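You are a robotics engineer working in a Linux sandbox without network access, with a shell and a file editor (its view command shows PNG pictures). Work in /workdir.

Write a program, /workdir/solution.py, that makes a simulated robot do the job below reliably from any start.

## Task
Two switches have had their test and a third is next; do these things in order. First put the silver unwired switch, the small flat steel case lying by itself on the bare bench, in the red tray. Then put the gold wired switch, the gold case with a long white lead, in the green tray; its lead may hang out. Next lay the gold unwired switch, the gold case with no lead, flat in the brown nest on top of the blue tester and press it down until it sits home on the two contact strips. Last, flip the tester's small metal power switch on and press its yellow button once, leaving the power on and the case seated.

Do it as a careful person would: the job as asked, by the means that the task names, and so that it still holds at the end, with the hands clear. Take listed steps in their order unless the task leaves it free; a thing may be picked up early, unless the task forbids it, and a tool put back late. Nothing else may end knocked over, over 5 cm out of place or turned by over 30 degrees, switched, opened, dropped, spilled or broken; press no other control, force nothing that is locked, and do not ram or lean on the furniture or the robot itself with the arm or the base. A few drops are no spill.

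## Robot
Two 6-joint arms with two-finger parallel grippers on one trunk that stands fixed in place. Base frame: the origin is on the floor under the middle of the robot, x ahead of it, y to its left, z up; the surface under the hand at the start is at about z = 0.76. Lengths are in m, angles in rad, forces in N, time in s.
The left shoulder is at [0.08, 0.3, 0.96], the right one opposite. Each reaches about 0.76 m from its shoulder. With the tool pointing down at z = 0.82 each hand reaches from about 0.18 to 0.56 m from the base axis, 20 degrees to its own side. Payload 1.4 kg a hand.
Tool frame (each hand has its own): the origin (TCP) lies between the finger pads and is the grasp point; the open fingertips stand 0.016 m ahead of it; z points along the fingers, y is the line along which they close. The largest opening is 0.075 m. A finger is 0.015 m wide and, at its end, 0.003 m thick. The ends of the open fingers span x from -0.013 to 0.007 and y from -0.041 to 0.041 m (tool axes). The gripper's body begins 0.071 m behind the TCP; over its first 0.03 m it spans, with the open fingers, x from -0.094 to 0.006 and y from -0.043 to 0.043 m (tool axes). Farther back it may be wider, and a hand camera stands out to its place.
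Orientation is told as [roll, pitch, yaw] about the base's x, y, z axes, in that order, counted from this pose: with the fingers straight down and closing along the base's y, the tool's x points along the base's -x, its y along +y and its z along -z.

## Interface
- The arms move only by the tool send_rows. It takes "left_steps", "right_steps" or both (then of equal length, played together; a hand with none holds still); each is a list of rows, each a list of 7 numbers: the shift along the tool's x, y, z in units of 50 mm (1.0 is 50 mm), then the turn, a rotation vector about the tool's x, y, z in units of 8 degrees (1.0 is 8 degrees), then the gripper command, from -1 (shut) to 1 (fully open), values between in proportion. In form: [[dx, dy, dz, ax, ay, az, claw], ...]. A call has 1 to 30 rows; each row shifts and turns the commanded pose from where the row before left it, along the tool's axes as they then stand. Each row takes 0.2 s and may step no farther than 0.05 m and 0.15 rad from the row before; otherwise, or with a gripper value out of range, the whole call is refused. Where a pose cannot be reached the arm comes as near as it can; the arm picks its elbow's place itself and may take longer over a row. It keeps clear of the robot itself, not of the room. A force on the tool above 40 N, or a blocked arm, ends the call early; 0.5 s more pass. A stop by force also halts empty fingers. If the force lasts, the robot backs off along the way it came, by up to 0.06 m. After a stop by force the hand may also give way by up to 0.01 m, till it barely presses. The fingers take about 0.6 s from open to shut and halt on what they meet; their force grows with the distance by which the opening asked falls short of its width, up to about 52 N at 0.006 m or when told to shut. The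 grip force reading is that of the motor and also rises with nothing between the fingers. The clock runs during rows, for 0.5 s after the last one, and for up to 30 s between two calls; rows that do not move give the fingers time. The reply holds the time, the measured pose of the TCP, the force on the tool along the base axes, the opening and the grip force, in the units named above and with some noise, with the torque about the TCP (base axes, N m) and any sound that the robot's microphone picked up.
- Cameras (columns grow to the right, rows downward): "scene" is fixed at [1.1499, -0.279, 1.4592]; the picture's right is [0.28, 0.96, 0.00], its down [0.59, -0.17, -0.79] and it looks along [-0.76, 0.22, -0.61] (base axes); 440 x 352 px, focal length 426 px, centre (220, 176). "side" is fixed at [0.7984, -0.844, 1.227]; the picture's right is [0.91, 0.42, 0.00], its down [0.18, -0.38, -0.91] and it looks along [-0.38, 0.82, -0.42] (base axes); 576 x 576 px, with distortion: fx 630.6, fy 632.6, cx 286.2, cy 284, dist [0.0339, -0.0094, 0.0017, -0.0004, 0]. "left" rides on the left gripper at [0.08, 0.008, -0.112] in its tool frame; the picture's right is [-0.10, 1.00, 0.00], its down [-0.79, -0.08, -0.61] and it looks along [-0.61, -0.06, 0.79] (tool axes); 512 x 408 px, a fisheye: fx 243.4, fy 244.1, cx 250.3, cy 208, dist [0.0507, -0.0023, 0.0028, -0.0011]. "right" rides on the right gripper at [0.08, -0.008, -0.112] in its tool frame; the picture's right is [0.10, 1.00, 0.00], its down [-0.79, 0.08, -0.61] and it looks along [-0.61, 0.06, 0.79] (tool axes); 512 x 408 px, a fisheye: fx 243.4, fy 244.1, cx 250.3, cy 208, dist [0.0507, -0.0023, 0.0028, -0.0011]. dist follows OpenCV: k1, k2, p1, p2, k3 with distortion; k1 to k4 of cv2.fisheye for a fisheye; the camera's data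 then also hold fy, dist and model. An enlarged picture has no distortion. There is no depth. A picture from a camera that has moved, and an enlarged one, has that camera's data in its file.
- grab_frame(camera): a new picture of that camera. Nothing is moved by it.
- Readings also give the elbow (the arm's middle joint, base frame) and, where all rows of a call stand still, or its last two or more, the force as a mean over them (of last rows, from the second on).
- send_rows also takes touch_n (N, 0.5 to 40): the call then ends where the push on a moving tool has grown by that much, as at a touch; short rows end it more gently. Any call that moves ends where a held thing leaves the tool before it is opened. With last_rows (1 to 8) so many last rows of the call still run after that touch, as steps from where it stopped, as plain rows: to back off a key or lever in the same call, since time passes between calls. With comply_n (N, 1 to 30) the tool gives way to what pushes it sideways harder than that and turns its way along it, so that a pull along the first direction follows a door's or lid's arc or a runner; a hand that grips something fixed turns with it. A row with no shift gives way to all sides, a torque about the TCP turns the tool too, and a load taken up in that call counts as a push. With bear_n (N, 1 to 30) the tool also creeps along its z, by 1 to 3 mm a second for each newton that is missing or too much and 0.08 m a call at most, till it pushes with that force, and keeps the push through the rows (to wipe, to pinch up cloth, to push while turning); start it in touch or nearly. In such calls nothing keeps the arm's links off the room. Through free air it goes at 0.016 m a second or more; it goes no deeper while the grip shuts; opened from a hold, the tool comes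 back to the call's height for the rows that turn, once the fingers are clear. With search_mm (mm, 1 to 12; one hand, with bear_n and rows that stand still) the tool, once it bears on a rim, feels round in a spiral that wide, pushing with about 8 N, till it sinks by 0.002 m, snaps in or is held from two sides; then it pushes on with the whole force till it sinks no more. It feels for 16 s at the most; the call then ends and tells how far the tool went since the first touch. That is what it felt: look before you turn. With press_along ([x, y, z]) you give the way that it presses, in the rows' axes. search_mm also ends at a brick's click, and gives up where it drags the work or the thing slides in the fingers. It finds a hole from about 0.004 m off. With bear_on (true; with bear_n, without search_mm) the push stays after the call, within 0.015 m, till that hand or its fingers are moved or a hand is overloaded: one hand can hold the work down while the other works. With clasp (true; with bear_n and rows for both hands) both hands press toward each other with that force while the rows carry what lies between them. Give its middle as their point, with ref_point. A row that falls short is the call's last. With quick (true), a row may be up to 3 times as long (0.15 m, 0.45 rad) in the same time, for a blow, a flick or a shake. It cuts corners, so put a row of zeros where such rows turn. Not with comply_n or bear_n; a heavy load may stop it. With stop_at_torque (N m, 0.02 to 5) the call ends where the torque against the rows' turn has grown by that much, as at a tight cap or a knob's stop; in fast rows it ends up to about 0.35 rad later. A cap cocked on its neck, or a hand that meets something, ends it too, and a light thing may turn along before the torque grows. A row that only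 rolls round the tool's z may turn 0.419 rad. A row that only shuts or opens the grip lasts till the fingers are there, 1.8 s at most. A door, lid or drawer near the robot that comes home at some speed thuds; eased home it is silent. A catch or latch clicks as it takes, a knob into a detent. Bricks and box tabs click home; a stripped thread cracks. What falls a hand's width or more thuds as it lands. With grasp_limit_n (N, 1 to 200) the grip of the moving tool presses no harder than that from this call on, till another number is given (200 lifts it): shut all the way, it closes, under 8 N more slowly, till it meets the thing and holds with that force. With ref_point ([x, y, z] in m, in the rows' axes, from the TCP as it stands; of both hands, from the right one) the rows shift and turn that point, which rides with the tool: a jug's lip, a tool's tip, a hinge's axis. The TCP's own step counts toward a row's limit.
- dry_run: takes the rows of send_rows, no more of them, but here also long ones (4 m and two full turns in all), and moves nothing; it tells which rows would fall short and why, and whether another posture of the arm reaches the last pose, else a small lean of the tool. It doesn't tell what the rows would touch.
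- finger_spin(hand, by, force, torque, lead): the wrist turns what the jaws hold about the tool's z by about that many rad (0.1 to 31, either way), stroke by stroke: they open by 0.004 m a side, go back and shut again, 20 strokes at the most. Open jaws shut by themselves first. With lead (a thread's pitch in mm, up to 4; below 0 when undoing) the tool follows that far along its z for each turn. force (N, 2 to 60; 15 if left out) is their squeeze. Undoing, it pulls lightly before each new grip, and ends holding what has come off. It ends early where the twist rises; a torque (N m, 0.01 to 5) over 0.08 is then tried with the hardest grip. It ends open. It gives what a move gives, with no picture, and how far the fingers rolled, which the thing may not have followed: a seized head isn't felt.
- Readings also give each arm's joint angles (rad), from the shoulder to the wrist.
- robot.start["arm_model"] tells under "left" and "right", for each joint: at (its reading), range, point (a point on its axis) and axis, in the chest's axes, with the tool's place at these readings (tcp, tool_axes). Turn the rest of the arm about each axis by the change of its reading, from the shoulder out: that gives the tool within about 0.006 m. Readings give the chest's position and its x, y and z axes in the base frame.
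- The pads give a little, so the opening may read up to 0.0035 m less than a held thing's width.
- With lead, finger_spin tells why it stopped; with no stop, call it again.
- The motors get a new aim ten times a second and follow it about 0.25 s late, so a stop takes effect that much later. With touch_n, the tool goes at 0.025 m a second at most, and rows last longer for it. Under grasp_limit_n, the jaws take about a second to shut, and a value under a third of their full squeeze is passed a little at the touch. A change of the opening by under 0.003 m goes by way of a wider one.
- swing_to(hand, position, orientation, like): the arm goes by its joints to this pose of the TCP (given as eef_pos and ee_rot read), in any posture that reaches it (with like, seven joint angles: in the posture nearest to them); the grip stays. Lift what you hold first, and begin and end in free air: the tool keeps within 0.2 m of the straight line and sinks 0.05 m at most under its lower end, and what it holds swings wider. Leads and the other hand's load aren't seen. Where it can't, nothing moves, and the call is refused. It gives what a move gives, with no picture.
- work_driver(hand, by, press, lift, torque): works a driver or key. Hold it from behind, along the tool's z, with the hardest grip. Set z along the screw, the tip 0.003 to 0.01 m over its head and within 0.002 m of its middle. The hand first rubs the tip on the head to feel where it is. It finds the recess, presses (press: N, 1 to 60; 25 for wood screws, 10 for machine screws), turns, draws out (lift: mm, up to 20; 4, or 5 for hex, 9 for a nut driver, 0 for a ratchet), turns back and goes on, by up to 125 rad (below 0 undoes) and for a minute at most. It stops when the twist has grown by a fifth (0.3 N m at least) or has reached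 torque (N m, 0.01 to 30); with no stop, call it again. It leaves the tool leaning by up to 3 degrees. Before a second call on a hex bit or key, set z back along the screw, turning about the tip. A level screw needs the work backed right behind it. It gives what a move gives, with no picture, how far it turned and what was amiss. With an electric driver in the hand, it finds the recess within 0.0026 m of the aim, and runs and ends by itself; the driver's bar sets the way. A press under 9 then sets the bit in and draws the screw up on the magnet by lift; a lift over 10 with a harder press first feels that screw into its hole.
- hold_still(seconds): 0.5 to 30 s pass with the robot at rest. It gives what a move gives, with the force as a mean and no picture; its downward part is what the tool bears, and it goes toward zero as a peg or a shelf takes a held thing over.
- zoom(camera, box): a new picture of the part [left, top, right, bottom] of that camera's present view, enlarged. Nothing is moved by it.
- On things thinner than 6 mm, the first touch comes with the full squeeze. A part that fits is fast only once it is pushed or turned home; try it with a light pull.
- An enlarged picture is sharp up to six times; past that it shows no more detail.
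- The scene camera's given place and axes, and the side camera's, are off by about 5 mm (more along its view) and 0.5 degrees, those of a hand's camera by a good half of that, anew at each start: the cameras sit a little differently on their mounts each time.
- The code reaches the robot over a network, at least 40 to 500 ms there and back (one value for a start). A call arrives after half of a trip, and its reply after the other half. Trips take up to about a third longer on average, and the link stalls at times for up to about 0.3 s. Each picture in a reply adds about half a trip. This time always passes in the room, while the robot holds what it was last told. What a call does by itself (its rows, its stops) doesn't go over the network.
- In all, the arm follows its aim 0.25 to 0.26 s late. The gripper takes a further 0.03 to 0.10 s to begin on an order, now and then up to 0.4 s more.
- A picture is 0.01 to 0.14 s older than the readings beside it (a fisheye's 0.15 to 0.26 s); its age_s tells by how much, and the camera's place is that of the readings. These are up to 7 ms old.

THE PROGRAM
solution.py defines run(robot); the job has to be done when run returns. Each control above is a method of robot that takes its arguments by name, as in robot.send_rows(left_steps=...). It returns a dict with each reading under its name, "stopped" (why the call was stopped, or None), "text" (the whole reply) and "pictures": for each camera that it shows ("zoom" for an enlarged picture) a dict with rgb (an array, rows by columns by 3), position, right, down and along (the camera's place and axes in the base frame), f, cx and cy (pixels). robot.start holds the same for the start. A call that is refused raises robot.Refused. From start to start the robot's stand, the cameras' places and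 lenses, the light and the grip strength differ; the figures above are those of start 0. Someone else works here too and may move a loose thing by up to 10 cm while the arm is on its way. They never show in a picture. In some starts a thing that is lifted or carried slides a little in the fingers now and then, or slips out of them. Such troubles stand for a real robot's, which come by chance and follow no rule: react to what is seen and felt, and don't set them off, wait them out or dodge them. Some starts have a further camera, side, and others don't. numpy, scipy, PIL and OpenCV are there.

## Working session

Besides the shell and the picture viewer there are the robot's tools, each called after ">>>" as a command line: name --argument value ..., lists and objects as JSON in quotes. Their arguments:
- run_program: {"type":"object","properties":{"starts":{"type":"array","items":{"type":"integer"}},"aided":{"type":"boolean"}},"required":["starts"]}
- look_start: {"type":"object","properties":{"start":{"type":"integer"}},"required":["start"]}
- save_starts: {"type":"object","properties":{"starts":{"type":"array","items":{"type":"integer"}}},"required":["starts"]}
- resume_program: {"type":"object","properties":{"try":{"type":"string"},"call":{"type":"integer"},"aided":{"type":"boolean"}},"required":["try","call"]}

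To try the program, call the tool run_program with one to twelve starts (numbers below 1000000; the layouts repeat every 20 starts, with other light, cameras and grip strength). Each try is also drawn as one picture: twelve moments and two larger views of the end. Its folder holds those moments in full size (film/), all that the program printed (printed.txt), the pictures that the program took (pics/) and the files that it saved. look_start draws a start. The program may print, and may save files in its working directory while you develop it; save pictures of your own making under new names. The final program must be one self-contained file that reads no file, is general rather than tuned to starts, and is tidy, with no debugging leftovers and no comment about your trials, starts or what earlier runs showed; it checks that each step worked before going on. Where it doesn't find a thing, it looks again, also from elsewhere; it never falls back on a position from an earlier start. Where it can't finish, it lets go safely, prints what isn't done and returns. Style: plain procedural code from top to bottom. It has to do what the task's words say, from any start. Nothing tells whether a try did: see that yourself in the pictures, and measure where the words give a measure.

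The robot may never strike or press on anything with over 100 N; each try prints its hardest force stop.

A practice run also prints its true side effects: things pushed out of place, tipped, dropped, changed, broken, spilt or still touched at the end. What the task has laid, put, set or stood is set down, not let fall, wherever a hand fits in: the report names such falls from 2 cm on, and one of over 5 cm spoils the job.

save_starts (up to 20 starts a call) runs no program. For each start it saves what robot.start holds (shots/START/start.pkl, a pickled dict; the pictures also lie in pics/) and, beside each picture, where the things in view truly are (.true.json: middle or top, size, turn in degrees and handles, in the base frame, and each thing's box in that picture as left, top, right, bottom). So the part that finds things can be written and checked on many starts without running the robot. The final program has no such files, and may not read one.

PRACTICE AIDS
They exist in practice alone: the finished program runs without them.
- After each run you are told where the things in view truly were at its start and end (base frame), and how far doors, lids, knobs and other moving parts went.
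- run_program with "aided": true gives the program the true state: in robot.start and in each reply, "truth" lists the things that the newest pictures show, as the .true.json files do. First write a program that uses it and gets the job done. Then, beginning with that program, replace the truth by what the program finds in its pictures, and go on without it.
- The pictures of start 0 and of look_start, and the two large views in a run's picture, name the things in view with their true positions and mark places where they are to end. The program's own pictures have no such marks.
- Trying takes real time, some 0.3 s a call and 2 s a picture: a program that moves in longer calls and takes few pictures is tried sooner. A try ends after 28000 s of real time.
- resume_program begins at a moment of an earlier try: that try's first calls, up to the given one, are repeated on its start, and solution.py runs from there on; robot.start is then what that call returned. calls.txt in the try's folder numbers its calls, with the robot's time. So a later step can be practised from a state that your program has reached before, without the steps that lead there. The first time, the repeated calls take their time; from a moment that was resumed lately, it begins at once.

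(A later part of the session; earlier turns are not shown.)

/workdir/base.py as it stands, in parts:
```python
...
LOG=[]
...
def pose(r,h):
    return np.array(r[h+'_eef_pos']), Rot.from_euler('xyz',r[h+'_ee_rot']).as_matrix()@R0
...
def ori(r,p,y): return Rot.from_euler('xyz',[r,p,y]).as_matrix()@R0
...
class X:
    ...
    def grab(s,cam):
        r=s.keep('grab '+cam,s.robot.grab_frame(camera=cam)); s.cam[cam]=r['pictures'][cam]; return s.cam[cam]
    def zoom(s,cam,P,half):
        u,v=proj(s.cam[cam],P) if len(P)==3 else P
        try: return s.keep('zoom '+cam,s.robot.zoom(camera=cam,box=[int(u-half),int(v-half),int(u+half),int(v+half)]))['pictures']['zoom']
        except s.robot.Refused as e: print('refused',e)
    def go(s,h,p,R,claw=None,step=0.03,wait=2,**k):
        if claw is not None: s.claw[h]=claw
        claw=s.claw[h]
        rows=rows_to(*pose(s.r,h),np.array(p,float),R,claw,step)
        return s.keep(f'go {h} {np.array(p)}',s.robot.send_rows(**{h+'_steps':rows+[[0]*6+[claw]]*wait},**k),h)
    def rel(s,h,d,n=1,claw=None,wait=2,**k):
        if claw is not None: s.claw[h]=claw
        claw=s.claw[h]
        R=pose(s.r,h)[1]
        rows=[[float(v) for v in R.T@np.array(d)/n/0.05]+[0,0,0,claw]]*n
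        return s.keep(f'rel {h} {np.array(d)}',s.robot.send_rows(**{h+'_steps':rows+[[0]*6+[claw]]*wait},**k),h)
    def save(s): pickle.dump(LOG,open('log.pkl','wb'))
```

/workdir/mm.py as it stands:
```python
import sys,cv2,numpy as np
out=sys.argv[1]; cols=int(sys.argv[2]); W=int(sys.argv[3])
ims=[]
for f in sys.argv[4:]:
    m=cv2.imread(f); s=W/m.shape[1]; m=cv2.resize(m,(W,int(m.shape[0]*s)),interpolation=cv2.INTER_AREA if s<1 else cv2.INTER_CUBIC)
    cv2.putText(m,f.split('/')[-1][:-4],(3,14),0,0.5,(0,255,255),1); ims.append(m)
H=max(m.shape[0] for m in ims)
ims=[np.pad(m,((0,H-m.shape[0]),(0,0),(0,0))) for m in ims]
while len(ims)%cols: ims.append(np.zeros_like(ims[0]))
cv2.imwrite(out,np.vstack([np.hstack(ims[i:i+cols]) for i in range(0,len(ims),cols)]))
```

>>> run_program --starts '[1]' --aided true

```text
start 1: the program ran to its end; ended at 98 s after 78 calls; force stops 0; side effects: none; picture: runs/003_start1/film.png
truly, at the start (base frame, m): unwired switch middle [0.55, -0.13, 0.764], turned -90.0 degrees; red parts tray top [0.43, -0.05, 0.763], turned -90.0 degrees; wired switch middle [0.57, -0.24, 0.764], turned -90.0 degrees; green parts tray top [0.43, -0.3, 0.763], turned -90.0 degrees; unwired switch middle [0.51, 0.33, 0.764], turned -90.0 degrees; tester nest top [0.65, 0.332, 0.83], turned -90.0 degrees; tester power switch middle [0.643, 0.207, 0.839], turned to -18.0 degrees (shut -18.0, open 18.0); test button middle [0.647, 0.26, 0.827], slid to -0.0 (shut 0.0, open 0.004); parts tray middle [0.43, -0.3, 0.78], turned -90.0 degrees; parts tray middle [0.43, -0.05, 0.78], turned -90.0 degrees; cooling fan switch middle [0.66, -0.086, 0.852], turned to -18.0 degrees (shut -18.0, open 18.0); switch lead middle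 [0.699, -0.141, 0.812]; wired switch middle [0.464, 0.649, 0.843], turned -47.0 degrees; heat dial middle [0.664, -0.031, 0.845], turned to 0.0 degrees (shut 0.0, open 180.0); switch bunch middle [0.623, 0.63, 0.789], turned -90.0 degrees; switch bunch middle [0.686, 0.582, 0.805], turned -90.0 degrees
truly, at the end (base frame, m): unwired switch middle [0.55, -0.13, 0.764], turned -90.0 degrees; red parts tray top [0.43, -0.05, 0.763], turned -90.0 degrees; wired switch middle [0.57, -0.24, 0.764], turned -90.0 degrees; green parts tray top [0.43, -0.3, 0.763], turned -90.0 degrees; unwired switch middle [0.51, 0.33, 0.764], turned -90.0 degrees; tester nest top [0.65, 0.332, 0.83], turned -90.0 degrees; tester power switch middle [0.643, 0.207, 0.839], turned to -18.0 degrees (shut -18.0, open 18.0); test button middle [0.647, 0.26, 0.827], slid to -0.0 (shut 0.0, open 0.004); parts tray middle [0.43, -0.3, 0.78], turned -90.0 degrees; switch bunch middle [0.686, 0.582, 0.805], turned -90.0 degrees; parts tray middle [0.43, -0.05, 0.78], turned -90.0 degrees; switch bunch middle [0.829, 0.535, 0.782], turned -90.0 degrees; switch bunch middle [0.735, 0.607, 0.784], turned -90.0 degrees; switch bunch middle [0.623, 0.63, 0.789], turned -90.0 degrees; white sleeve bunch middle [0.69, 0.629, 0.828], turned -91.0 degrees; white sleeve bunch middle [0.625, 0.658, 0.822], turned -87.0 degrees
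truly, parts that move: tester power switch turns from -18 (shut) to 18 (open) degrees: -18 at the start, -18 to -18 on the way, -18 at the end; test button slides from 0 (shut) to 4 (open) mm: -0 at the start, -0 to -0 on the way, -0 at the end; cooling fan switch turns from -18 (shut) to 18 (open) degrees: -18 at the start, -18 to -18 on the way, -18 at the end; heat dial turns from 0 (shut) to 180 (open) degrees: 0 at the start, 0 to 0 on the way, 0 at the end
0.002] F=[7.76, 1.1, -0.07] w=0.0751 None []
rel left [ 0.     0.    -0.001] t=70.5 p=[0.6482, 0.3303, 0.8639] rot=[-0.004, -0.618, 0.002] F=[10.16, 0.71, 0.3] w=0.0751 None []
rel left [ 0.     0.    -0.001] t=71.9 p=[0.6485, 0.3302, 0.8639] rot=[-0.004, -0.62, 0.001] F=[3.84, 0.2, 0.05] w=0.0751 None []
rel left [ 0.     0.    -0.001] t=73.3 p=[0.6488, 0.33, 0.8642] rot=[-0.003, -0.622, 0.002] F=[5.92, 0.97, 0.43] w=0.0751 None []
rel left [ 0.     0.    -0.001] t=74.7 p=[0.6487, 0.3299, 0.8633] rot=[-0.003, -0.623, 0.002] F=[6.2, 0.55, -0.14] w=0.0751 None []
rel left [ 0.     0.    -0.001] t=76.1 p=[0.6489, 0.33, 0.8632] rot=[-0.003, -0.623, 0.002] F=[6.99, 0.3, 0.46] w=0.0751 None []
rel left [ 0.     0.    -0.001] t=77.5 p=[0.6492, 0.3301, 0.8631] rot=[-0.003, -0.625, 0.002] F=[5.98, 0.76, 0.18] w=0.0751 None []
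rel left [ 0.     0.    -0.001] t=78.8 p=[0.6495, 0.3297, 0.8629] rot=[-0.004, -0.627, 0.002] F=[6.32, 0.51, 0.43] w=0.0751 None []
rel left [ 0.     0.    -0.001] t=80.2 p=[0.6495, 0.3299, 0.8627] rot=[-0.004, -0.627, 0.002] F=[2.23, 0.32, 0.31] w=0.0751 None []
rel left [0.    0.    0.001] t=81.6 p=[0.6495, 0.3299, 0.8628] rot=[-0.004, -0.627, 0.002] F=[3.55, 0.21, 0.09] w=0.0751 None []
rel left [0.    0.    0.001] t=83.0 p=[0.6494, 0.3301, 0.8629] rot=[-0.004, -0.627, 0.002] F=[5.96, 0.37, -0.21] w=0.0751 None []
rel left [0.    0.    0.001] t=84.4 p=[0.6494, 0.3302, 0.863] rot=[-0.004, -0.627, 0.002] F=[4.67, 0.51, -0.84] w=0.0751 None []
rel left [0.    0.    0.001] t=85.8 p=[0.6495, 0.3301, 0.8631] rot=[-0.004, -0.627, 0.002] F=[3.4, 0.66, -0.77] w=0.0751 None []
rel left [0.    0.    0.001] t=87.2 p=[0.6494, 0.3307, 0.8631] rot=[-0.004, -0.627, 0.002] F=[2.04, 0.06, -1.84] w=0.0751 None []
rel left [0.    0.    0.001] t=88.7 p=[0.6488, 0.33, 0.8637] rot=[-0.003, -0.623, 0.002] F=[0.2, 0.14, -1.44] w=0.0751 None []
rel left [0.    0.    0.001] t=90.1 p=[0.6488, 0.33, 0.8637] rot=[-0.003, -0.623, 0.002] F=[1.47, 0.43, -1.01] w=0.0751 None []
rel left [0.    0.    0.001] t=91.5 p=[0.6486, 0.3301, 0.8643] rot=[-0.003, -0.623, 0.002] F=[-1.03, -0.2, -1.98] w=0.0751 None []
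rel left [0.    0.    0.001] t=92.9 p=[0.6486, 0.3301, 0.8645] rot=[-0.003, -0.623, 0.002] F=[1.6, 0.2, -1.45] w=0.0751 None []
rel left [0.    0.    0.001] t=94.3 p=[0.6482, 0.33, 0.8645] rot=[-0.004, -0.621, 0.001] F=[0.57, -0.07, -1.96] w=0.0751 None []
rel left [0 0 0] t=96.6 p=[0.6483, 0.3302, 0.8683] rot=[-0.001, -0.625, 0.002] F=[-1.75, 0.24, -1.88] w=0.0 None []
```

```bash
cd /workdir; cut -c1-150 runs/003_start1/printed.txt | sed 's/w=0.07.*//' | head -48; P=runs/003_start1/pics; python3 mm.py v.png 3 600 $P/*_zoom.png; python3 -c "
import cv2,glob
for f in sorted(glob.glob('$P/*zoom.png')): print(f,cv2.imread(f).shape,open(f[:-3]+'json').read()[-60:])"
```

```text
go left [0.5   0.332 0.93 ] t=3.4 p=[0.5009, 0.3302, 0.9272] rot=[0.0, -0.586, -0.002] F=[7.11, -0.34, 0.8] 
go left [0.63  0.332 0.93 ] t=5.6 p=[0.6282, 0.3357, 0.9387] rot=[0.002, -0.625, -0.002] F=[-6.23, 0.28, -1.58] 
refused -6 is not a number from 0 to 408
go left [0.65  0.332 0.88 ] t=8.5 p=[0.65, 0.332, 0.8841] rot=[-0.004, -0.647, 0.007] F=[-0.48, 0.29, 1.37] 
rel left [0.    0.001 0.   ] t=11.9 p=[0.6499, 0.3318, 0.8837] rot=[-0.003, -0.647, 0.005] F=[-0.55, 0.25, 1.2] 
rel left [0.    0.001 0.   ] t=13.3 p=[0.6498, 0.3326, 0.883] rot=[-0.004, -0.645, 0.007] F=[-5.15, -0.48, 0.37] 
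rel left [0.    0.001 0.   ] t=14.7 p=[0.6494, 0.3333, 0.8802] rot=[-0.004, -0.641, 0.007] F=[-7.88, -0.88, -0.52] 
rel left [0.    0.001 0.   ] t=16.1 p=[0.6494, 0.3337, 0.8802] rot=[-0.004, -0.641, 0.007] F=[-4.14, -0.06, 0.07] 
rel left [0.    0.001 0.   ] t=17.5 p=[0.6493, 0.3345, 0.8801] rot=[-0.004, -0.642, 0.007] F=[-4.81, -0.65, 0.09] 
rel left [0.    0.001 0.   ] t=18.9 p=[0.6498, 0.335, 0.8798] rot=[-0.002, -0.642, 0.007] F=[-6.78, -0.62, -0.87] 
rel left [0.    0.001 0.   ] t=20.2 p=[0.6501, 0.3356, 0.8803] rot=[0.0, -0.644, 0.005] F=[-8.43, -1.21, -0.76] 
rel left [0.    0.001 0.   ] t=21.6 p=[0.6501, 0.336, 0.8804] rot=[0.0, -0.644, 0.005] F=[-0.5, -0.66, 0.41] 
rel left [0.    0.001 0.   ] t=23.0 p=[0.6501, 0.3377, 0.8802] rot=[0.002, -0.644, 0.005] F=[-2.09, -0.63, 0.42] 
rel left [0.    0.001 0.   ] t=24.4 p=[0.6501, 0.3378, 0.8801] rot=[0.002, -0.644, 0.005] F=[-1.67, -0.46, 0.36] 
rel left [ 0.    -0.001  0.   ] t=25.8 p=[0.6501, 0.3379, 0.88] rot=[0.002, -0.642, 0.005] F=[-5.42, -1.25, -0.51] 
rel left [ 0.    -0.001  0.   ] t=27.3 p=[0.6501, 0.3375, 0.88] rot=[0.0, -0.642, 0.005] F=[-4.52, -0.3, -0.1] 
rel left [ 0.    -0.001  0.   ] t=28.7 p=[0.6502, 0.337, 0.8797] rot=[0.0, -0.642, 0.004] F=[-8.56, -0.94, -0.74] 
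rel left [ 0.    -0.001  0.   ] t=30.1 p=[0.6502, 0.3366, 0.8797] rot=[0.0, -0.642, 0.004] F=[-1.43, -0.21, 0.55] 
rel left [ 0.    -0.001  0.   ] t=31.5 p=[0.6502, 0.3362, 0.8798] rot=[0.0, -0.642, 0.002] F=[-3.25, 0.23, -0.04] 
rel left [ 0.    -0.001  0.   ] t=32.9 p=[0.6503, 0.3358, 0.8797] rot=[0.0, -0.642, 0.002] F=[-3.61, -0.02, 0.12] 
rel left [ 0.    -0.001  0.   ] t=34.2 p=[0.6502, 0.335, 0.8799] rot=[0.0, -0.642, 0.002] F=[-2.83, 0.03, 0.37] 
rel left [ 0.    -0.001  0.   ] t=35.6 p=[0.6505, 0.3346, 0.8797] rot=[0.0, -0.642, 0.002] F=[-1.82, 0.54, 0.48] 
rel left [ 0.    -0.001  0.   ] t=37.0 p=[0.6505, 0.3345, 0.8796] rot=[0.0, -0.642, 0.002] F=[-2.48, -0.29, 0.69] 
rel left [ 0.    -0.001  0.   ] t=38.4 p=[0.6504, 0.333, 0.8799] rot=[-0.002, -0.642, 0.002] F=[0.99, 0.19, 0.74] 
rel left [0.001 0.    0.   ] t=39.8 p=[0.6504, 0.3329, 0.8801] rot=[-0.002, -0.64, 0.002] F=[-8.35, -0.23, -0.94] 
rel left [0.001 0.    0.   ] t=41.1 p=[0.6511, 0.3323, 0.88] rot=[-0.002, -0.642, 0.002] F=[-9.54, 0.03, -1.52] 
rel left [0.001 0.    0.   ] t=42.5 p=[0.6527, 0.3321, 0.8807] rot=[-0.002, -0.646, 0.002] F=[-8.83, -0.36, -1.04] 
rel left [0.001 0.    0.   ] t=43.9 p=[0.6537, 0.332, 0.881] rot=[-0.002, -0.647, 0.002] F=[-9.03, -0.48, -0.43] 
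rel left [0.001 0.    0.   ] t=45.3 p=[0.6558, 0.332, 0.8818] rot=[-0.002, -0.649, 0.0] F=[-12.32, 0.05, -1.6] 
rel left [0.001 0.    0.   ] t=46.7 p=[0.6571, 0.3321, 0.8823] rot=[-0.002, -0.649, 0.0] F=[-11.13, -0.23, -1.25] 
rel left [0.001 0.    0.   ] t=48.1 p=[0.6573, 0.3313, 0.8809] rot=[-0.002, -0.647, 0.0] F=[-11.32, -0.36, -1.27] 
rel left [0.001 0.    0.   ] t=49.5 p=[0.658, 0.3312, 0.8814] rot=[-0.002, -0.647, 0.0] F=[-11.38, -0.18, -1.19] 
rel left [0.001 0.    0.   ] t=50.9 p=[0.6595, 0.3311, 0.8809] rot=[-0.002, -0.647, 0.0] F=[-7.4, 0.08, -0.79] 
rel left [0.001 0.    0.   ] t=52.3 p=[0.6599, 0.331, 0.8812] rot=[-0.002, -0.647, 0.0] F=[-8.45, -0.24, -0.94] 
rel left [-0.001  0.     0.   ] t=53.8 p=[0.6599, 0.3312, 0.8812] rot=[-0.002, -0.647, 0.002] F=[0.5, 0.4, 0.35] 
rel left [-0.001  0.     0.   ] t=55.2 p=[0.659, 0.331, 0.8795] rot=[-0.001, -0.644, 0.002] F=[3.79, 0.23, 1.45] 
rel left [-0.001  0.     0.   ] t=56.6 p=[0.6569, 0.3308, 0.8756] rot=[-0.002, -0.637, 0.002] F=[6.93, 0.78, 0.77] 
rel left [-0.001  0.     0.   ] t=58.0 p=[0.6564, 0.3307, 0.8745] rot=[-0.001, -0.634, 0.002] F=[5.79, 0.59, 0.74] 
rel left [-0.001  0.     0.   ] t=59.3 p=[0.6546, 0.3304, 0.8714] rot=[-0.003, -0.627, 0.002] F=[6.43, 0.7, 0.37] 
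rel left [-0.001  0.     0.   ] t=60.7 p=[0.6527, 0.3305, 0.8677] rot=[-0.004, -0.621, 0.002] F=[8.49, 0.61, 0.26] 
rel left [-0.001  0.     0.   ] t=62.1 p=[0.652, 0.3305, 0.8674] rot=[-0.003, -0.62, 0.002] F=[8.24, 0.88, 0.48] 
rel left [-0.001  0.     0.   ] t=63.5 p=[0.6502, 0.3304, 0.8673] rot=[-0.004, -0.618, 0.002] F=[9.48, 0.6, -0.11] 
rel left [-0.001  0.     0.   ] t=64.9 p=[0.6493, 0.3302, 0.8672] rot=[-0.004, -0.618, 0.002] F=[9.76, 1.0, -0.01] 
rel left [-0.001  0.     0.   ] t=66.3 p=[0.6488, 0.3303, 0.867] rot=[-0.004, -0.618, 0.002] F=[10.5, 0.96, 0.06] 
rel left [ 0.     0.    -0.001] t=67.7 p=[0.6493, 0.33, 0.8672] rot=[-0.003, -0.62, 0.002] F=[6.82, 0.77, 0.38] 
rel left [ 0.     0.    -0.001] t=69.1 p=[0.649, 0.3301, 0.8661] rot=[-0.003, -0.62, 0.002] F=[7.76, 1.1, -0.07] 
rel left [ 0.     0.    -0.001] t=70.5 p=[0.6482, 0.3303, 0.8639] rot=[-0.004, -0.618, 0.002] F=[10.16, 0.71, 0.3] 
rel left [ 0.     0.    -0.001] t=71.9 p=[0.6485, 0.3302, 0.8639] rot=[-0.004, -0.62, 0.001] F=[3.84, 0.2, 0.05] 
runs/003_start1/pics/001_zoom.png (352, 440, 3) 11], "f": 2772.6, "cx": -710.3, "cy": 276.6, "age_s": 0.029}
runs/003_start1/pics/002_zoom.png (352, 440, 3) 11], "f": 1109.0, "cx": -113.1, "cy": 178.5, "age_s": 0.017}
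runs/003_start1/pics/003_zoom.png (576, 576, 3) ], "f": 5620.7, "cx": 1463.3, "cy": -1469.9, "age_s": 0.041}
runs/003_start1/pics/008_zoom.png (512, 512, 3) 839], "f": 1258.2, "cx": 324.6, "cy": 976.9, "age_s": 0.211}
runs/003_start1/pics/011_zoom.png (512, 512, 3) 262], "f": 1351.4, "cx": 294.8, "cy": 791.9, "age_s": 0.198}
runs/003_start1/pics/012_zoom.png (512, 512, 3) 2621], "f": 423.1, "cx": 374.6, "cy": 432.5, "age_s": 0.229}
runs/003_start1/pics/013_zoom.png (576, 576, 3) 127], "f": 2808.7, "cx": 765.6, "cy": -293.5, "age_s": 0.03}
runs/003_start1/pics/014_zoom.png (352, 440, 3) 11], "f": 1293.9, "cx": -196.5, "cy": 310.9, "age_s": 0.028}
runs/003_start1/pics/092_zoom.png (576, 576, 3) ], "f": 5620.7, "cx": 1514.1, "cy": -1120.3, "age_s": 0.043}
runs/003_start1/pics/094_zoom.png (512, 512, 3) 843], "f": 1526.2, "cx": 271.0, "cy": 326.7, "age_s": 0.217}
```

View /workdir/v.png

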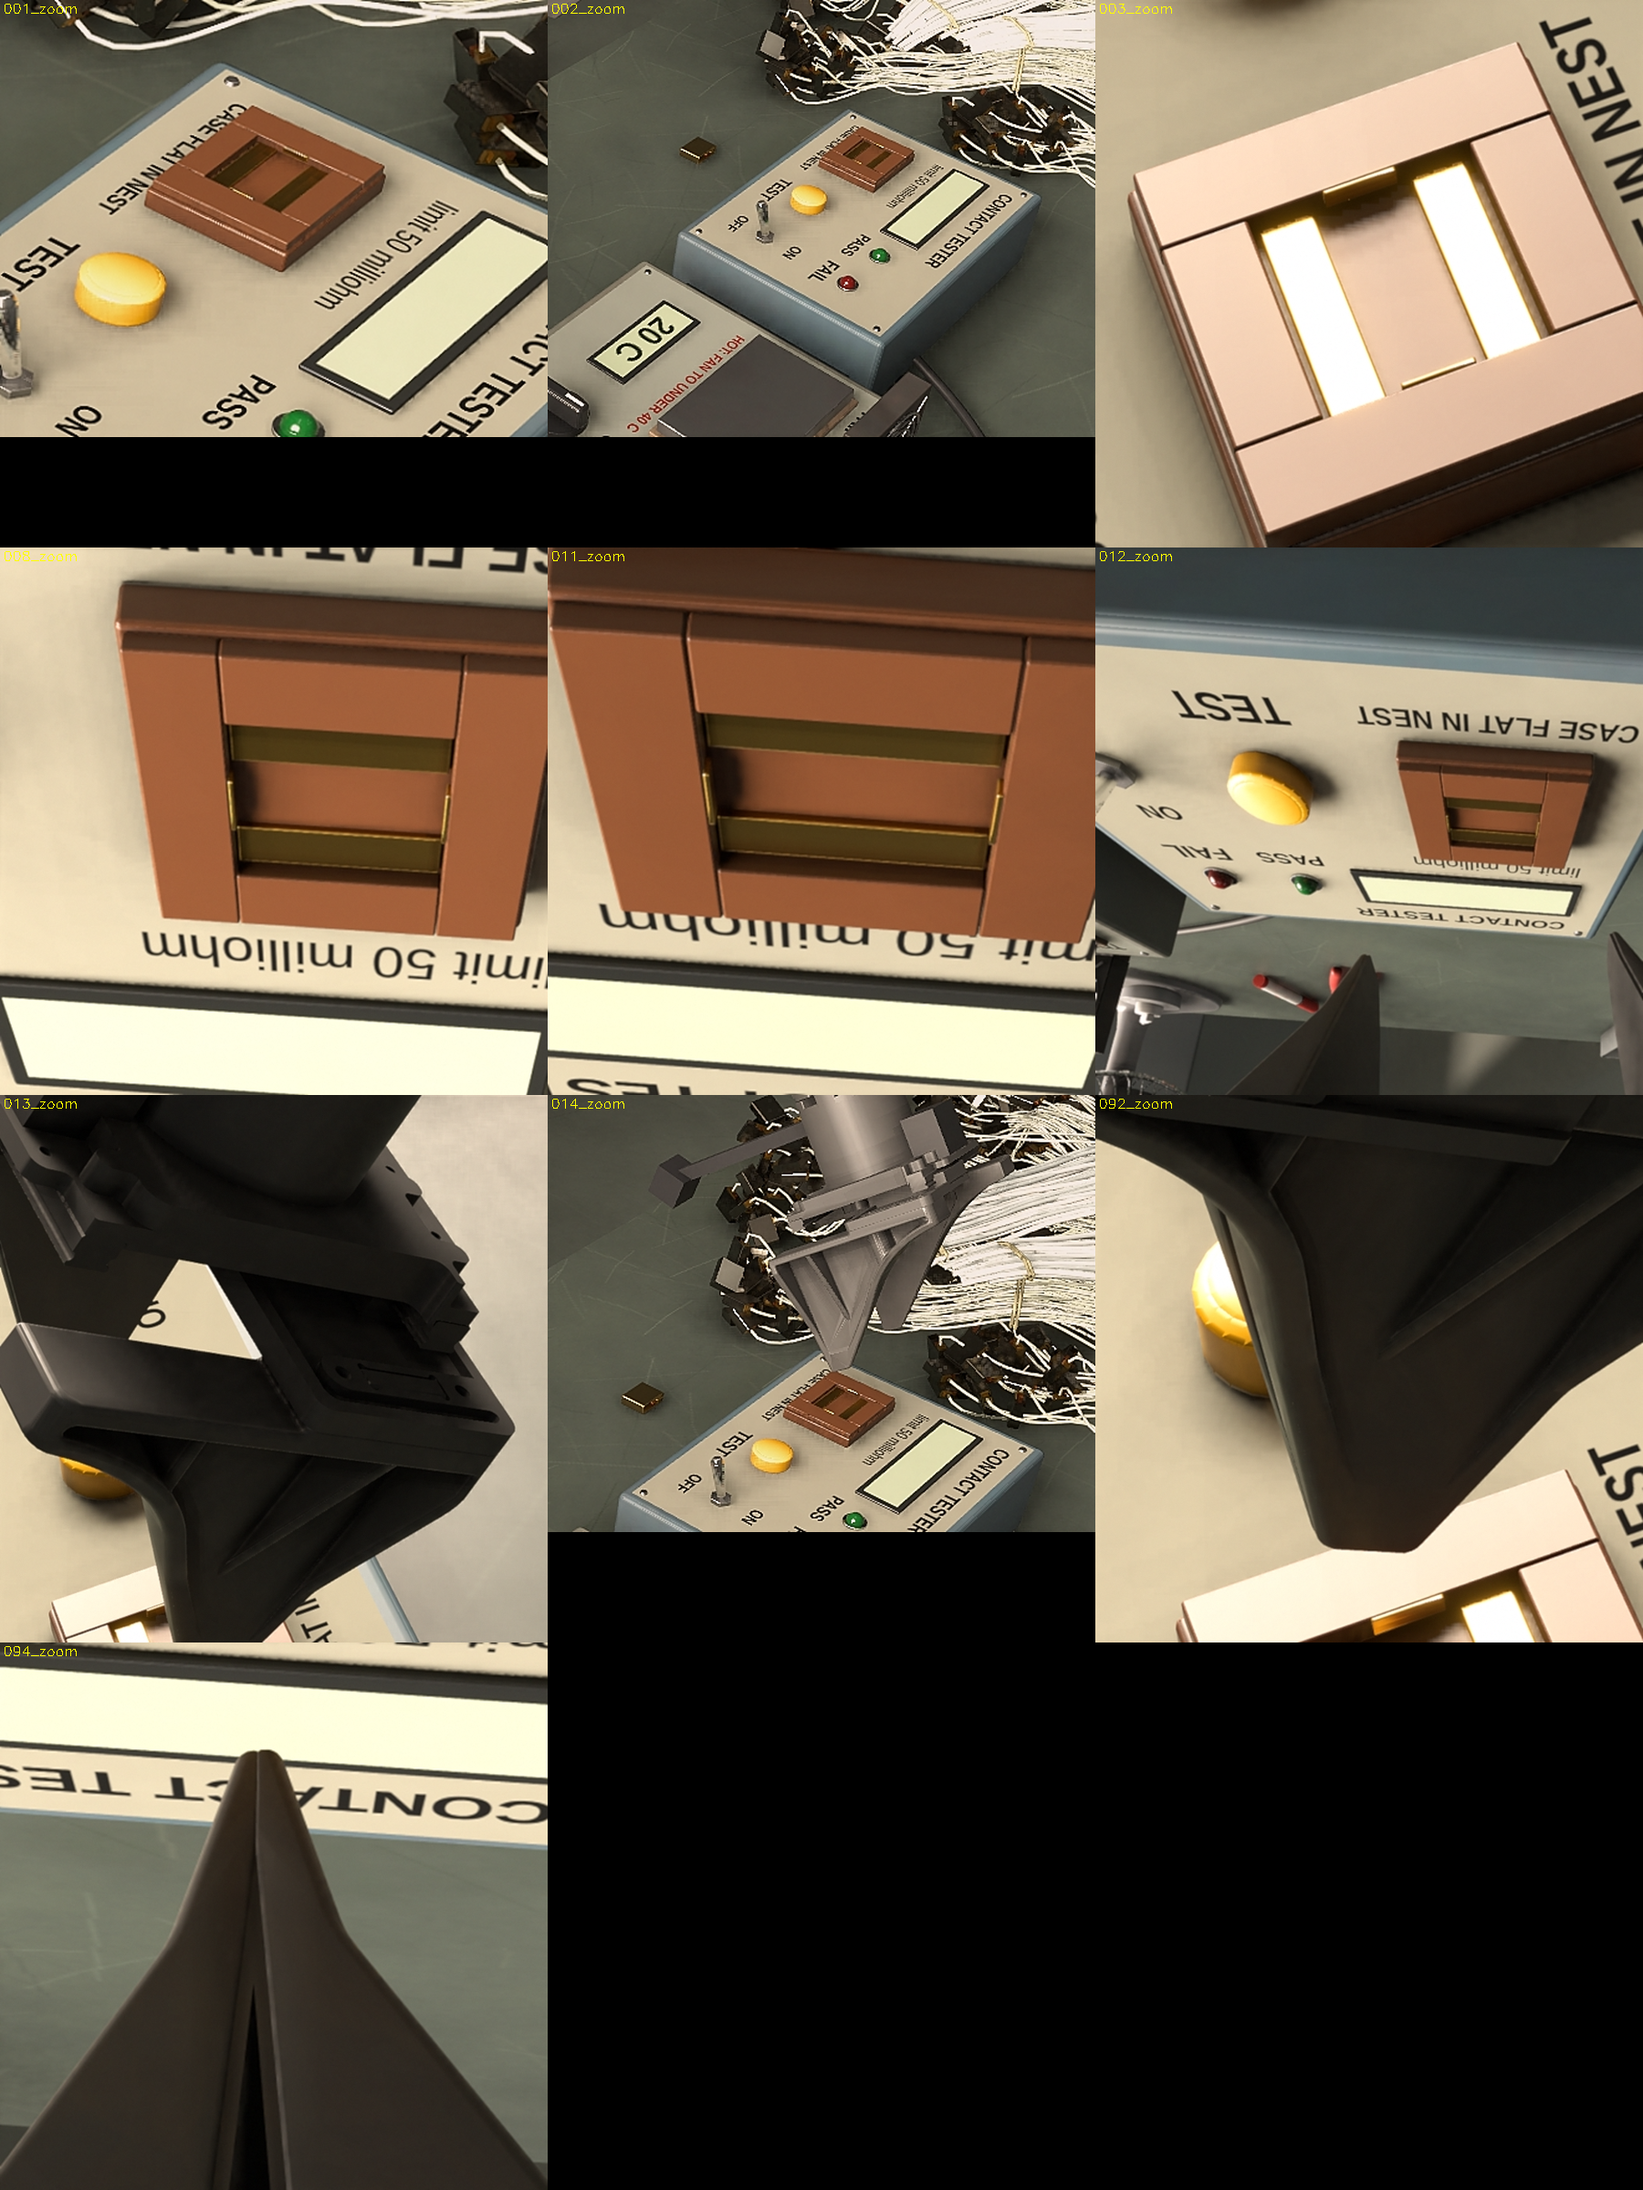

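```bash
cd /workdir; cat > rect.py <<'E'
import cv2,json,numpy as np,sys
def load(f):
    c=json.load(open(f[:-3]+'json')); c={k:(np.array(v) if isinstance(v,list) else v) for k,v in c.items()}; c['rgb']=cv2.imread(f)[...,::-1]; return c
def project(c,P):
    d=np.asarray(P)-c['position']; x,y,z=d@c['right'],d@c['down'],d@c['along']
    if c.get('model')=='fisheye':
        r=np.hypot(x,y)+1e-12; t=np.arctan2(r,z);k=c['dist']; td=t*(1+k[0]*t**2+k[1]*t**4+k[2]*t**6+k[3]*t**8)
        return np.stack([c['cx']+c['f']*td*x/r,c['cy']+c['fy']*td*y/r],-1)
    return np.stack([c['cx']+c['f']*x/z,c['cy']+c.get('fy',c['f'])*y/z],-1)
def top(c,ctr,hx,hy,res,grid=None):
    xs=ctr[0]+np.arange(hx,-hx,-res); ys=ctr[1]+np.arange(hy,-hy,-res)
    X,Y=np.meshgrid(xs,ys,indexing='ij')
    uv=project(c,np.stack([X,Y,np.full_like(X,ctr[2])],-1)).astype(np.float32)
    m=cv2.remap(np.ascontiguousarray(c['rgb']),uv[...,0],uv[...,1],cv2.INTER_LINEAR)
    return m
E
python3 -c "
from rect import *
P='runs/003_start1/pics/'
print(load(P+'003_zoom.png')['position'])
a=top(load(P+'003_zoom.png'),[.65,.332,.834],.04,.04,.0001)
b=top(load(P+'002_zoom.png'),[.68,.28,.824],.1,.12,.00025)
cv2.imwrite('v.png',np.hstack([a[:800],b[:800]])[...,::-1])
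"
```

```text
[0.7226 0.7441 1.2813]
```

View /workdir/v.png

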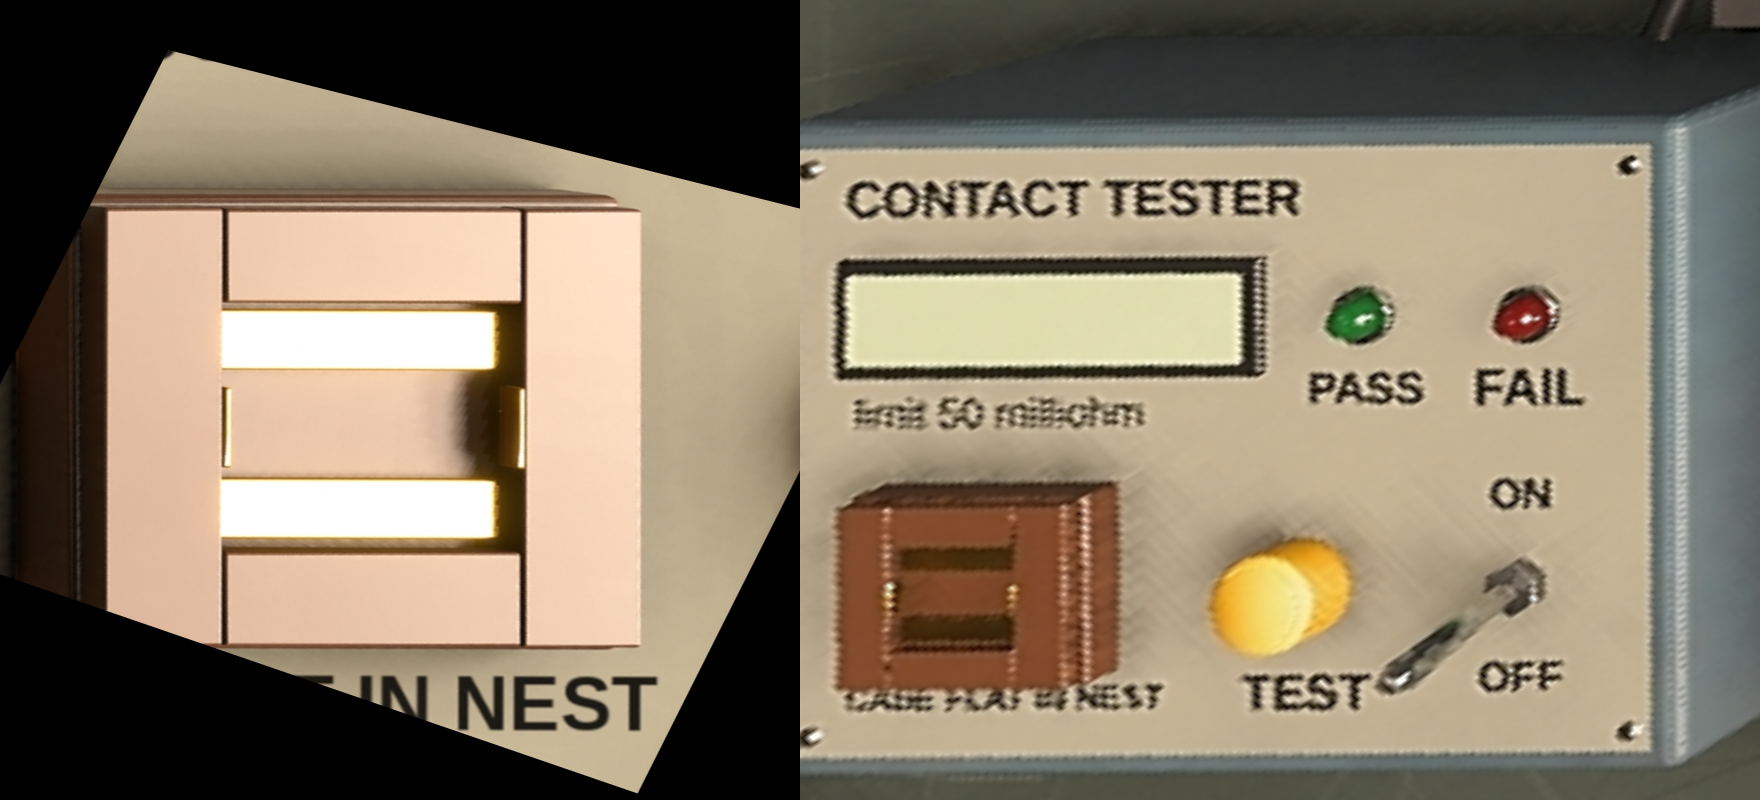

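```bash
cd /workdir; cat >> base.py <<'E'
    def to(s,h,p,R,claw=None,tol=0.0015,n=4,**k):
        for i in range(n):
            s.go(h,p,R,claw,**k)
            if np.linalg.norm(pose(s.r,h)[0]-p)<tol: break
    def truth(s):
        for tag,r in LOG[::-1]:
            if r.get('truth'):
                t=r['truth']; return t if isinstance(t,list) else t['things']
    def thing(s,name,near):
        c=[t for t in s.truth() if t['name']==name]
        if not c: return None
        return min(c,key=lambda t:np.linalg.norm(np.array(t.get('centre',t.get('top')))-near))
    def tell(s,name,near):
        t=s.thing(name,near); print('   TRUE',t and {k:t[k] for k in('centre','yaw','tilt','now') if k in t}); return t
E
cat base.py - > solution.py <<'E'
def run(robot):
    x=X(robot)
    N=np.array(x.thing('tester nest',0)['top'])
    h='left'
    C=np.array(x.thing('unwired switch',N)['centre'])
    R=ori(0,-0.62,0)
    tip=R@np.array([0.003,0,0.016])
    x.to(h,C-tip+[0,0,0.04],R,0.3)
    x.grab(h); x.zoom(h,C,50); x.tell('unwired switch',N)
    x.to(h,C-tip+[0,0,0.012],R)
    x.grab(h); x.zoom(h,C,70)
    for i in range(8): x.rel(h,[0,0,-0.004])
    x.grab(h); x.zoom(h,C,70); x.zoom('side',C+[0,0,0.03],50); x.zoom('scene',C+[0,0,0.03],35)
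    x.rel(h,[0,0,0.012])
    x.rel(h,[0,0,0],claw=-1,wait=4,grasp_limit_n=20)
    x.grab(h); x.zoom(h,C,70); x.tell('unwired switch',N)
    x.to(h,C-tip+[0,0,0.11],R)
    x.grab(h); x.zoom(h,pose(x.r,h)[0]+tip,45); x.tell('unwired switch',N)
    x.to(h,N-tip+[0,0,0.03],R)
    x.grab(h); x.zoom(h,pose(x.r,h)[0]+tip,80); t=x.tell('unwired switch',N)
    for dz in (0.015,0.011):
        x.to(h,pose(x.r,h)[0]+N+[0,0,dz]-t['centre'],R)
        x.grab(h); x.zoom(h,pose(x.r,h)[0]+tip,60); t=x.tell('unwired switch',N)
    for i in range(6): x.rel(h,[0,0,-0.004])
    x.grab(h); x.zoom(h,pose(x.r,h)[0]+tip,60); t=x.tell('unwired switch',N)
    x.zoom('side',N+[0,0,0.01],40)
    x.rel(h,[0,0,0],claw=-0.1,wait=4)
    x.to(h,N-tip+[0,0,0.04],R,n=1)
    x.grab(h); x.zoom(h,N,60); t=x.tell('unwired switch',N)
    x.to(h,N-tip+[0,0,0.02],R,-1)
    for i in range(12): x.rel(h,[0,0,-0.006])
    x.grab(h); x.zoom(h,N,60); t=x.tell('unwired switch',N)
    x.zoom('side',N+[0,0,0.01],40)
    x.rel(h,[0,0,0.1],n=5)
    x.grab(h); x.zoom(h,N,60); t=x.tell('unwired switch',N)
    x.save()
E
```

```text
(no output)
```

>>> run_program --starts '[1]' --aided true

```text
start 1: the program ran to its end; ended at 92 s after 81 calls; force stops 0; side effects: none; picture: runs/004_start1/film.png
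truly, at the start (base frame, m): unwired switch middle [0.55, -0.13, 0.764], turned -90.0 degrees; red parts tray top [0.43, -0.05, 0.763], turned -90.0 degrees; wired switch middle [0.57, -0.24, 0.764], turned -90.0 degrees; green parts tray top [0.43, -0.3, 0.763], turned -90.0 degrees; unwired switch middle [0.51, 0.33, 0.764], turned -90.0 degrees; tester nest top [0.65, 0.332, 0.83], turned -90.0 degrees; tester power switch middle [0.643, 0.207, 0.839], turned to -18.0 degrees (shut -18.0, open 18.0); test button middle [0.647, 0.26, 0.827], slid to -0.0 (shut 0.0, open 0.004); parts tray middle [0.43, -0.3, 0.78], turned -90.0 degrees; parts tray middle [0.43, -0.05, 0.78], turned -90.0 degrees; cooling fan switch middle [0.66, -0.086, 0.852], turned to -18.0 degrees (shut -18.0, open 18.0); switch lead middle [0.699, -0.141, 0.812]; wired switch middle [0.464, 0.649, 0.843], turned -47.0 degrees; heat dial middle [0.664, -0.031, 0.845], turned to 0.0 degrees (shut 0.0, open 180.0); switch bunch middle [0.623, 0.63, 0.789], turned -90.0 degrees; switch bunch middle [0.686, 0.582, 0.805], turned -90.0 degrees
truly, at the end (base frame, m): unwired switch middle [0.55, -0.13, 0.764], turned -90.0 degrees; red parts tray top [0.43, -0.05, 0.763], turned -90.0 degrees; wired switch middle [0.57, -0.24, 0.764], turned -90.0 degrees; green parts tray top [0.43, -0.3, 0.763], turned -90.0 degrees; unwired switch middle [0.647, 0.33, 0.834], turned -90.0 degrees; tester nest top [0.65, 0.332, 0.83], turned -90.0 degrees; tester power switch middle [0.643, 0.207, 0.839], turned to -18.0 degrees (shut -18.0, open 18.0); test button middle [0.647, 0.26, 0.827], slid to -0.0 (shut 0.0, open 0.004); parts tray middle [0.43, -0.3, 0.78], turned -90.0 degrees; switch bunch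 middle [0.686, 0.582, 0.805], turned -90.0 degrees; parts tray middle [0.43, -0.05, 0.78], turned -90.0 degrees; switch bunch middle [0.829, 0.535, 0.782], turned -90.0 degrees; switch bunch middle [0.735, 0.607, 0.784], turned -90.0 degrees; switch bunch middle [0.623, 0.63, 0.789], turned -90.0 degrees; white sleeve bunch middle [0.69, 0.629, 0.828], turned -91.0 degrees; white sleeve bunch middle [0.625, 0.658, 0.822], turned -87.0 degrees
truly, parts that move: tester power switch turns from -18 (shut) to 18 (open) degrees: -18 at the start, -18 to -18 on the way, -18 at the end; test button slides from 0 (shut) to 4 (open) mm: -0 at the start, -0 to -0 on the way, -0 at the end; cooling fan switch turns from -18 (shut) to 18 (open) degrees: -18 at the start, -18 to -18 on the way, -18 at the end; heat dial turns from 0 (shut) to 180 (open) degrees: 0 at the start, 0 to 0 on the way, 0 at the end
ot=[0.005, -0.581, 0.002] F=[3.22, 0.07, -2.62] w=0.0339 None []
   TRUE {'centre': [0.652, 0.33, 0.834], 'yaw': -89.0, 'tilt': 0}
go left [0.6431 0.332  0.8648] t=66.4 p=[0.6432, 0.3343, 0.869] rot=[0.007, -0.612, 0.0] F=[3.21, -0.18, -1.15] w=0.0194 None []
go left [0.6431 0.332  0.8648] t=67.8 p=[0.6448, 0.3329, 0.8672] rot=[0.008, -0.628, -0.004] F=[9.87, 0.89, 0.11] w=0.0001 None []
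go left [0.6431 0.332  0.8648] t=69.1 p=[0.643, 0.3326, 0.8675] rot=[0.005, -0.623, -0.001] F=[-3.21, -0.39, -1.21] w=0.0001 None []
go left [0.6431 0.332  0.8648] t=70.5 p=[0.6435, 0.3317, 0.8674] rot=[-0.004, -0.623, 0.0] F=[1.08, -0.02, 0.57] w=0.0001 None []
rel left [ 0.     0.    -0.006] t=71.9 p=[0.6467, 0.3324, 0.868] rot=[-0.002, -0.637, 0.0] F=[3.28, 0.1, 1.56] w=0.0001 None []
rel left [ 0.     0.    -0.006] t=73.3 p=[0.646, 0.3318, 0.8631] rot=[-0.002, -0.639, -0.002] F=[2.18, -0.12, 1.93] w=0.0001 None []
rel left [ 0.     0.    -0.006] t=74.7 p=[0.6457, 0.332, 0.8593] rot=[-0.002, -0.642, -0.002] F=[3.35, -0.17, 1.86] w=0.0001 None []
rel left [ 0.     0.    -0.006] t=76.1 p=[0.647, 0.3319, 0.8558] rot=[-0.002, -0.646, -0.002] F=[-1.59, 0.23, 1.36] w=0.0001 None []
rel left [ 0.     0.    -0.006] t=77.5 p=[0.6467, 0.3322, 0.8511] rot=[-0.002, -0.647, 0.0] F=[-2.52, -0.72, 1.79] w=0.0001 None []
rel left [ 0.     0.    -0.006] t=78.8 p=[0.6493, 0.3322, 0.8506] rot=[0.0, -0.66, -0.002] F=[1.39, -0.33, 3.54] w=0.0001 None []
rel left [ 0.     0.    -0.006] t=80.2 p=[0.6519, 0.3323, 0.8503] rot=[-0.002, -0.672, -0.002] F=[1.09, -0.11, 4.65] w=0.0001 None []
rel left [ 0.     0.    -0.006] t=81.6 p=[0.6543, 0.3316, 0.8498] rot=[-0.001, -0.686, -0.001] F=[0.04, 0.15, 5.49] w=0.0001 None []
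rel left [ 0.     0.    -0.006] t=83.0 p=[0.6576, 0.3318, 0.8456] rot=[-0.002, -0.705, -0.002] F=[0.09, -0.05, 3.9] w=0.0001 None []
rel left [ 0.     0.    -0.006] t=84.4 p=[0.6592, 0.3315, 0.8438] rot=[-0.002, -0.71, -0.002] F=[2.67, 0.45, 7.46] w=0.0001 None []
rel left [ 0.     0.    -0.006] t=85.8 p=[0.6593, 0.3315, 0.8433] rot=[-0.005, -0.712, -0.002] F=[0.98, 0.6, 10.13] w=0.0001 None []
rel left [ 0.     0.    -0.006] t=87.2 p=[0.6597, 0.3313, 0.8428] rot=[-0.007, -0.715, -0.001] F=[-0.26, 0.26, 11.33] w=0.0001 None []
   TRUE {'centre': [0.649, 0.33, 0.834], 'yaw': -89.0, 'tilt': 0}
rel left [0.  0.  0.1] t=90.8 p=[0.6499, 0.3304, 0.8968] rot=[-0.012, -0.63, 0.002] F=[-7.08, -0.08, -1.99] w=0.0001 None []
   TRUE {'centre': [0.647, 0.33, 0.834], 'yaw': -90.0, 'tilt': 0}
```

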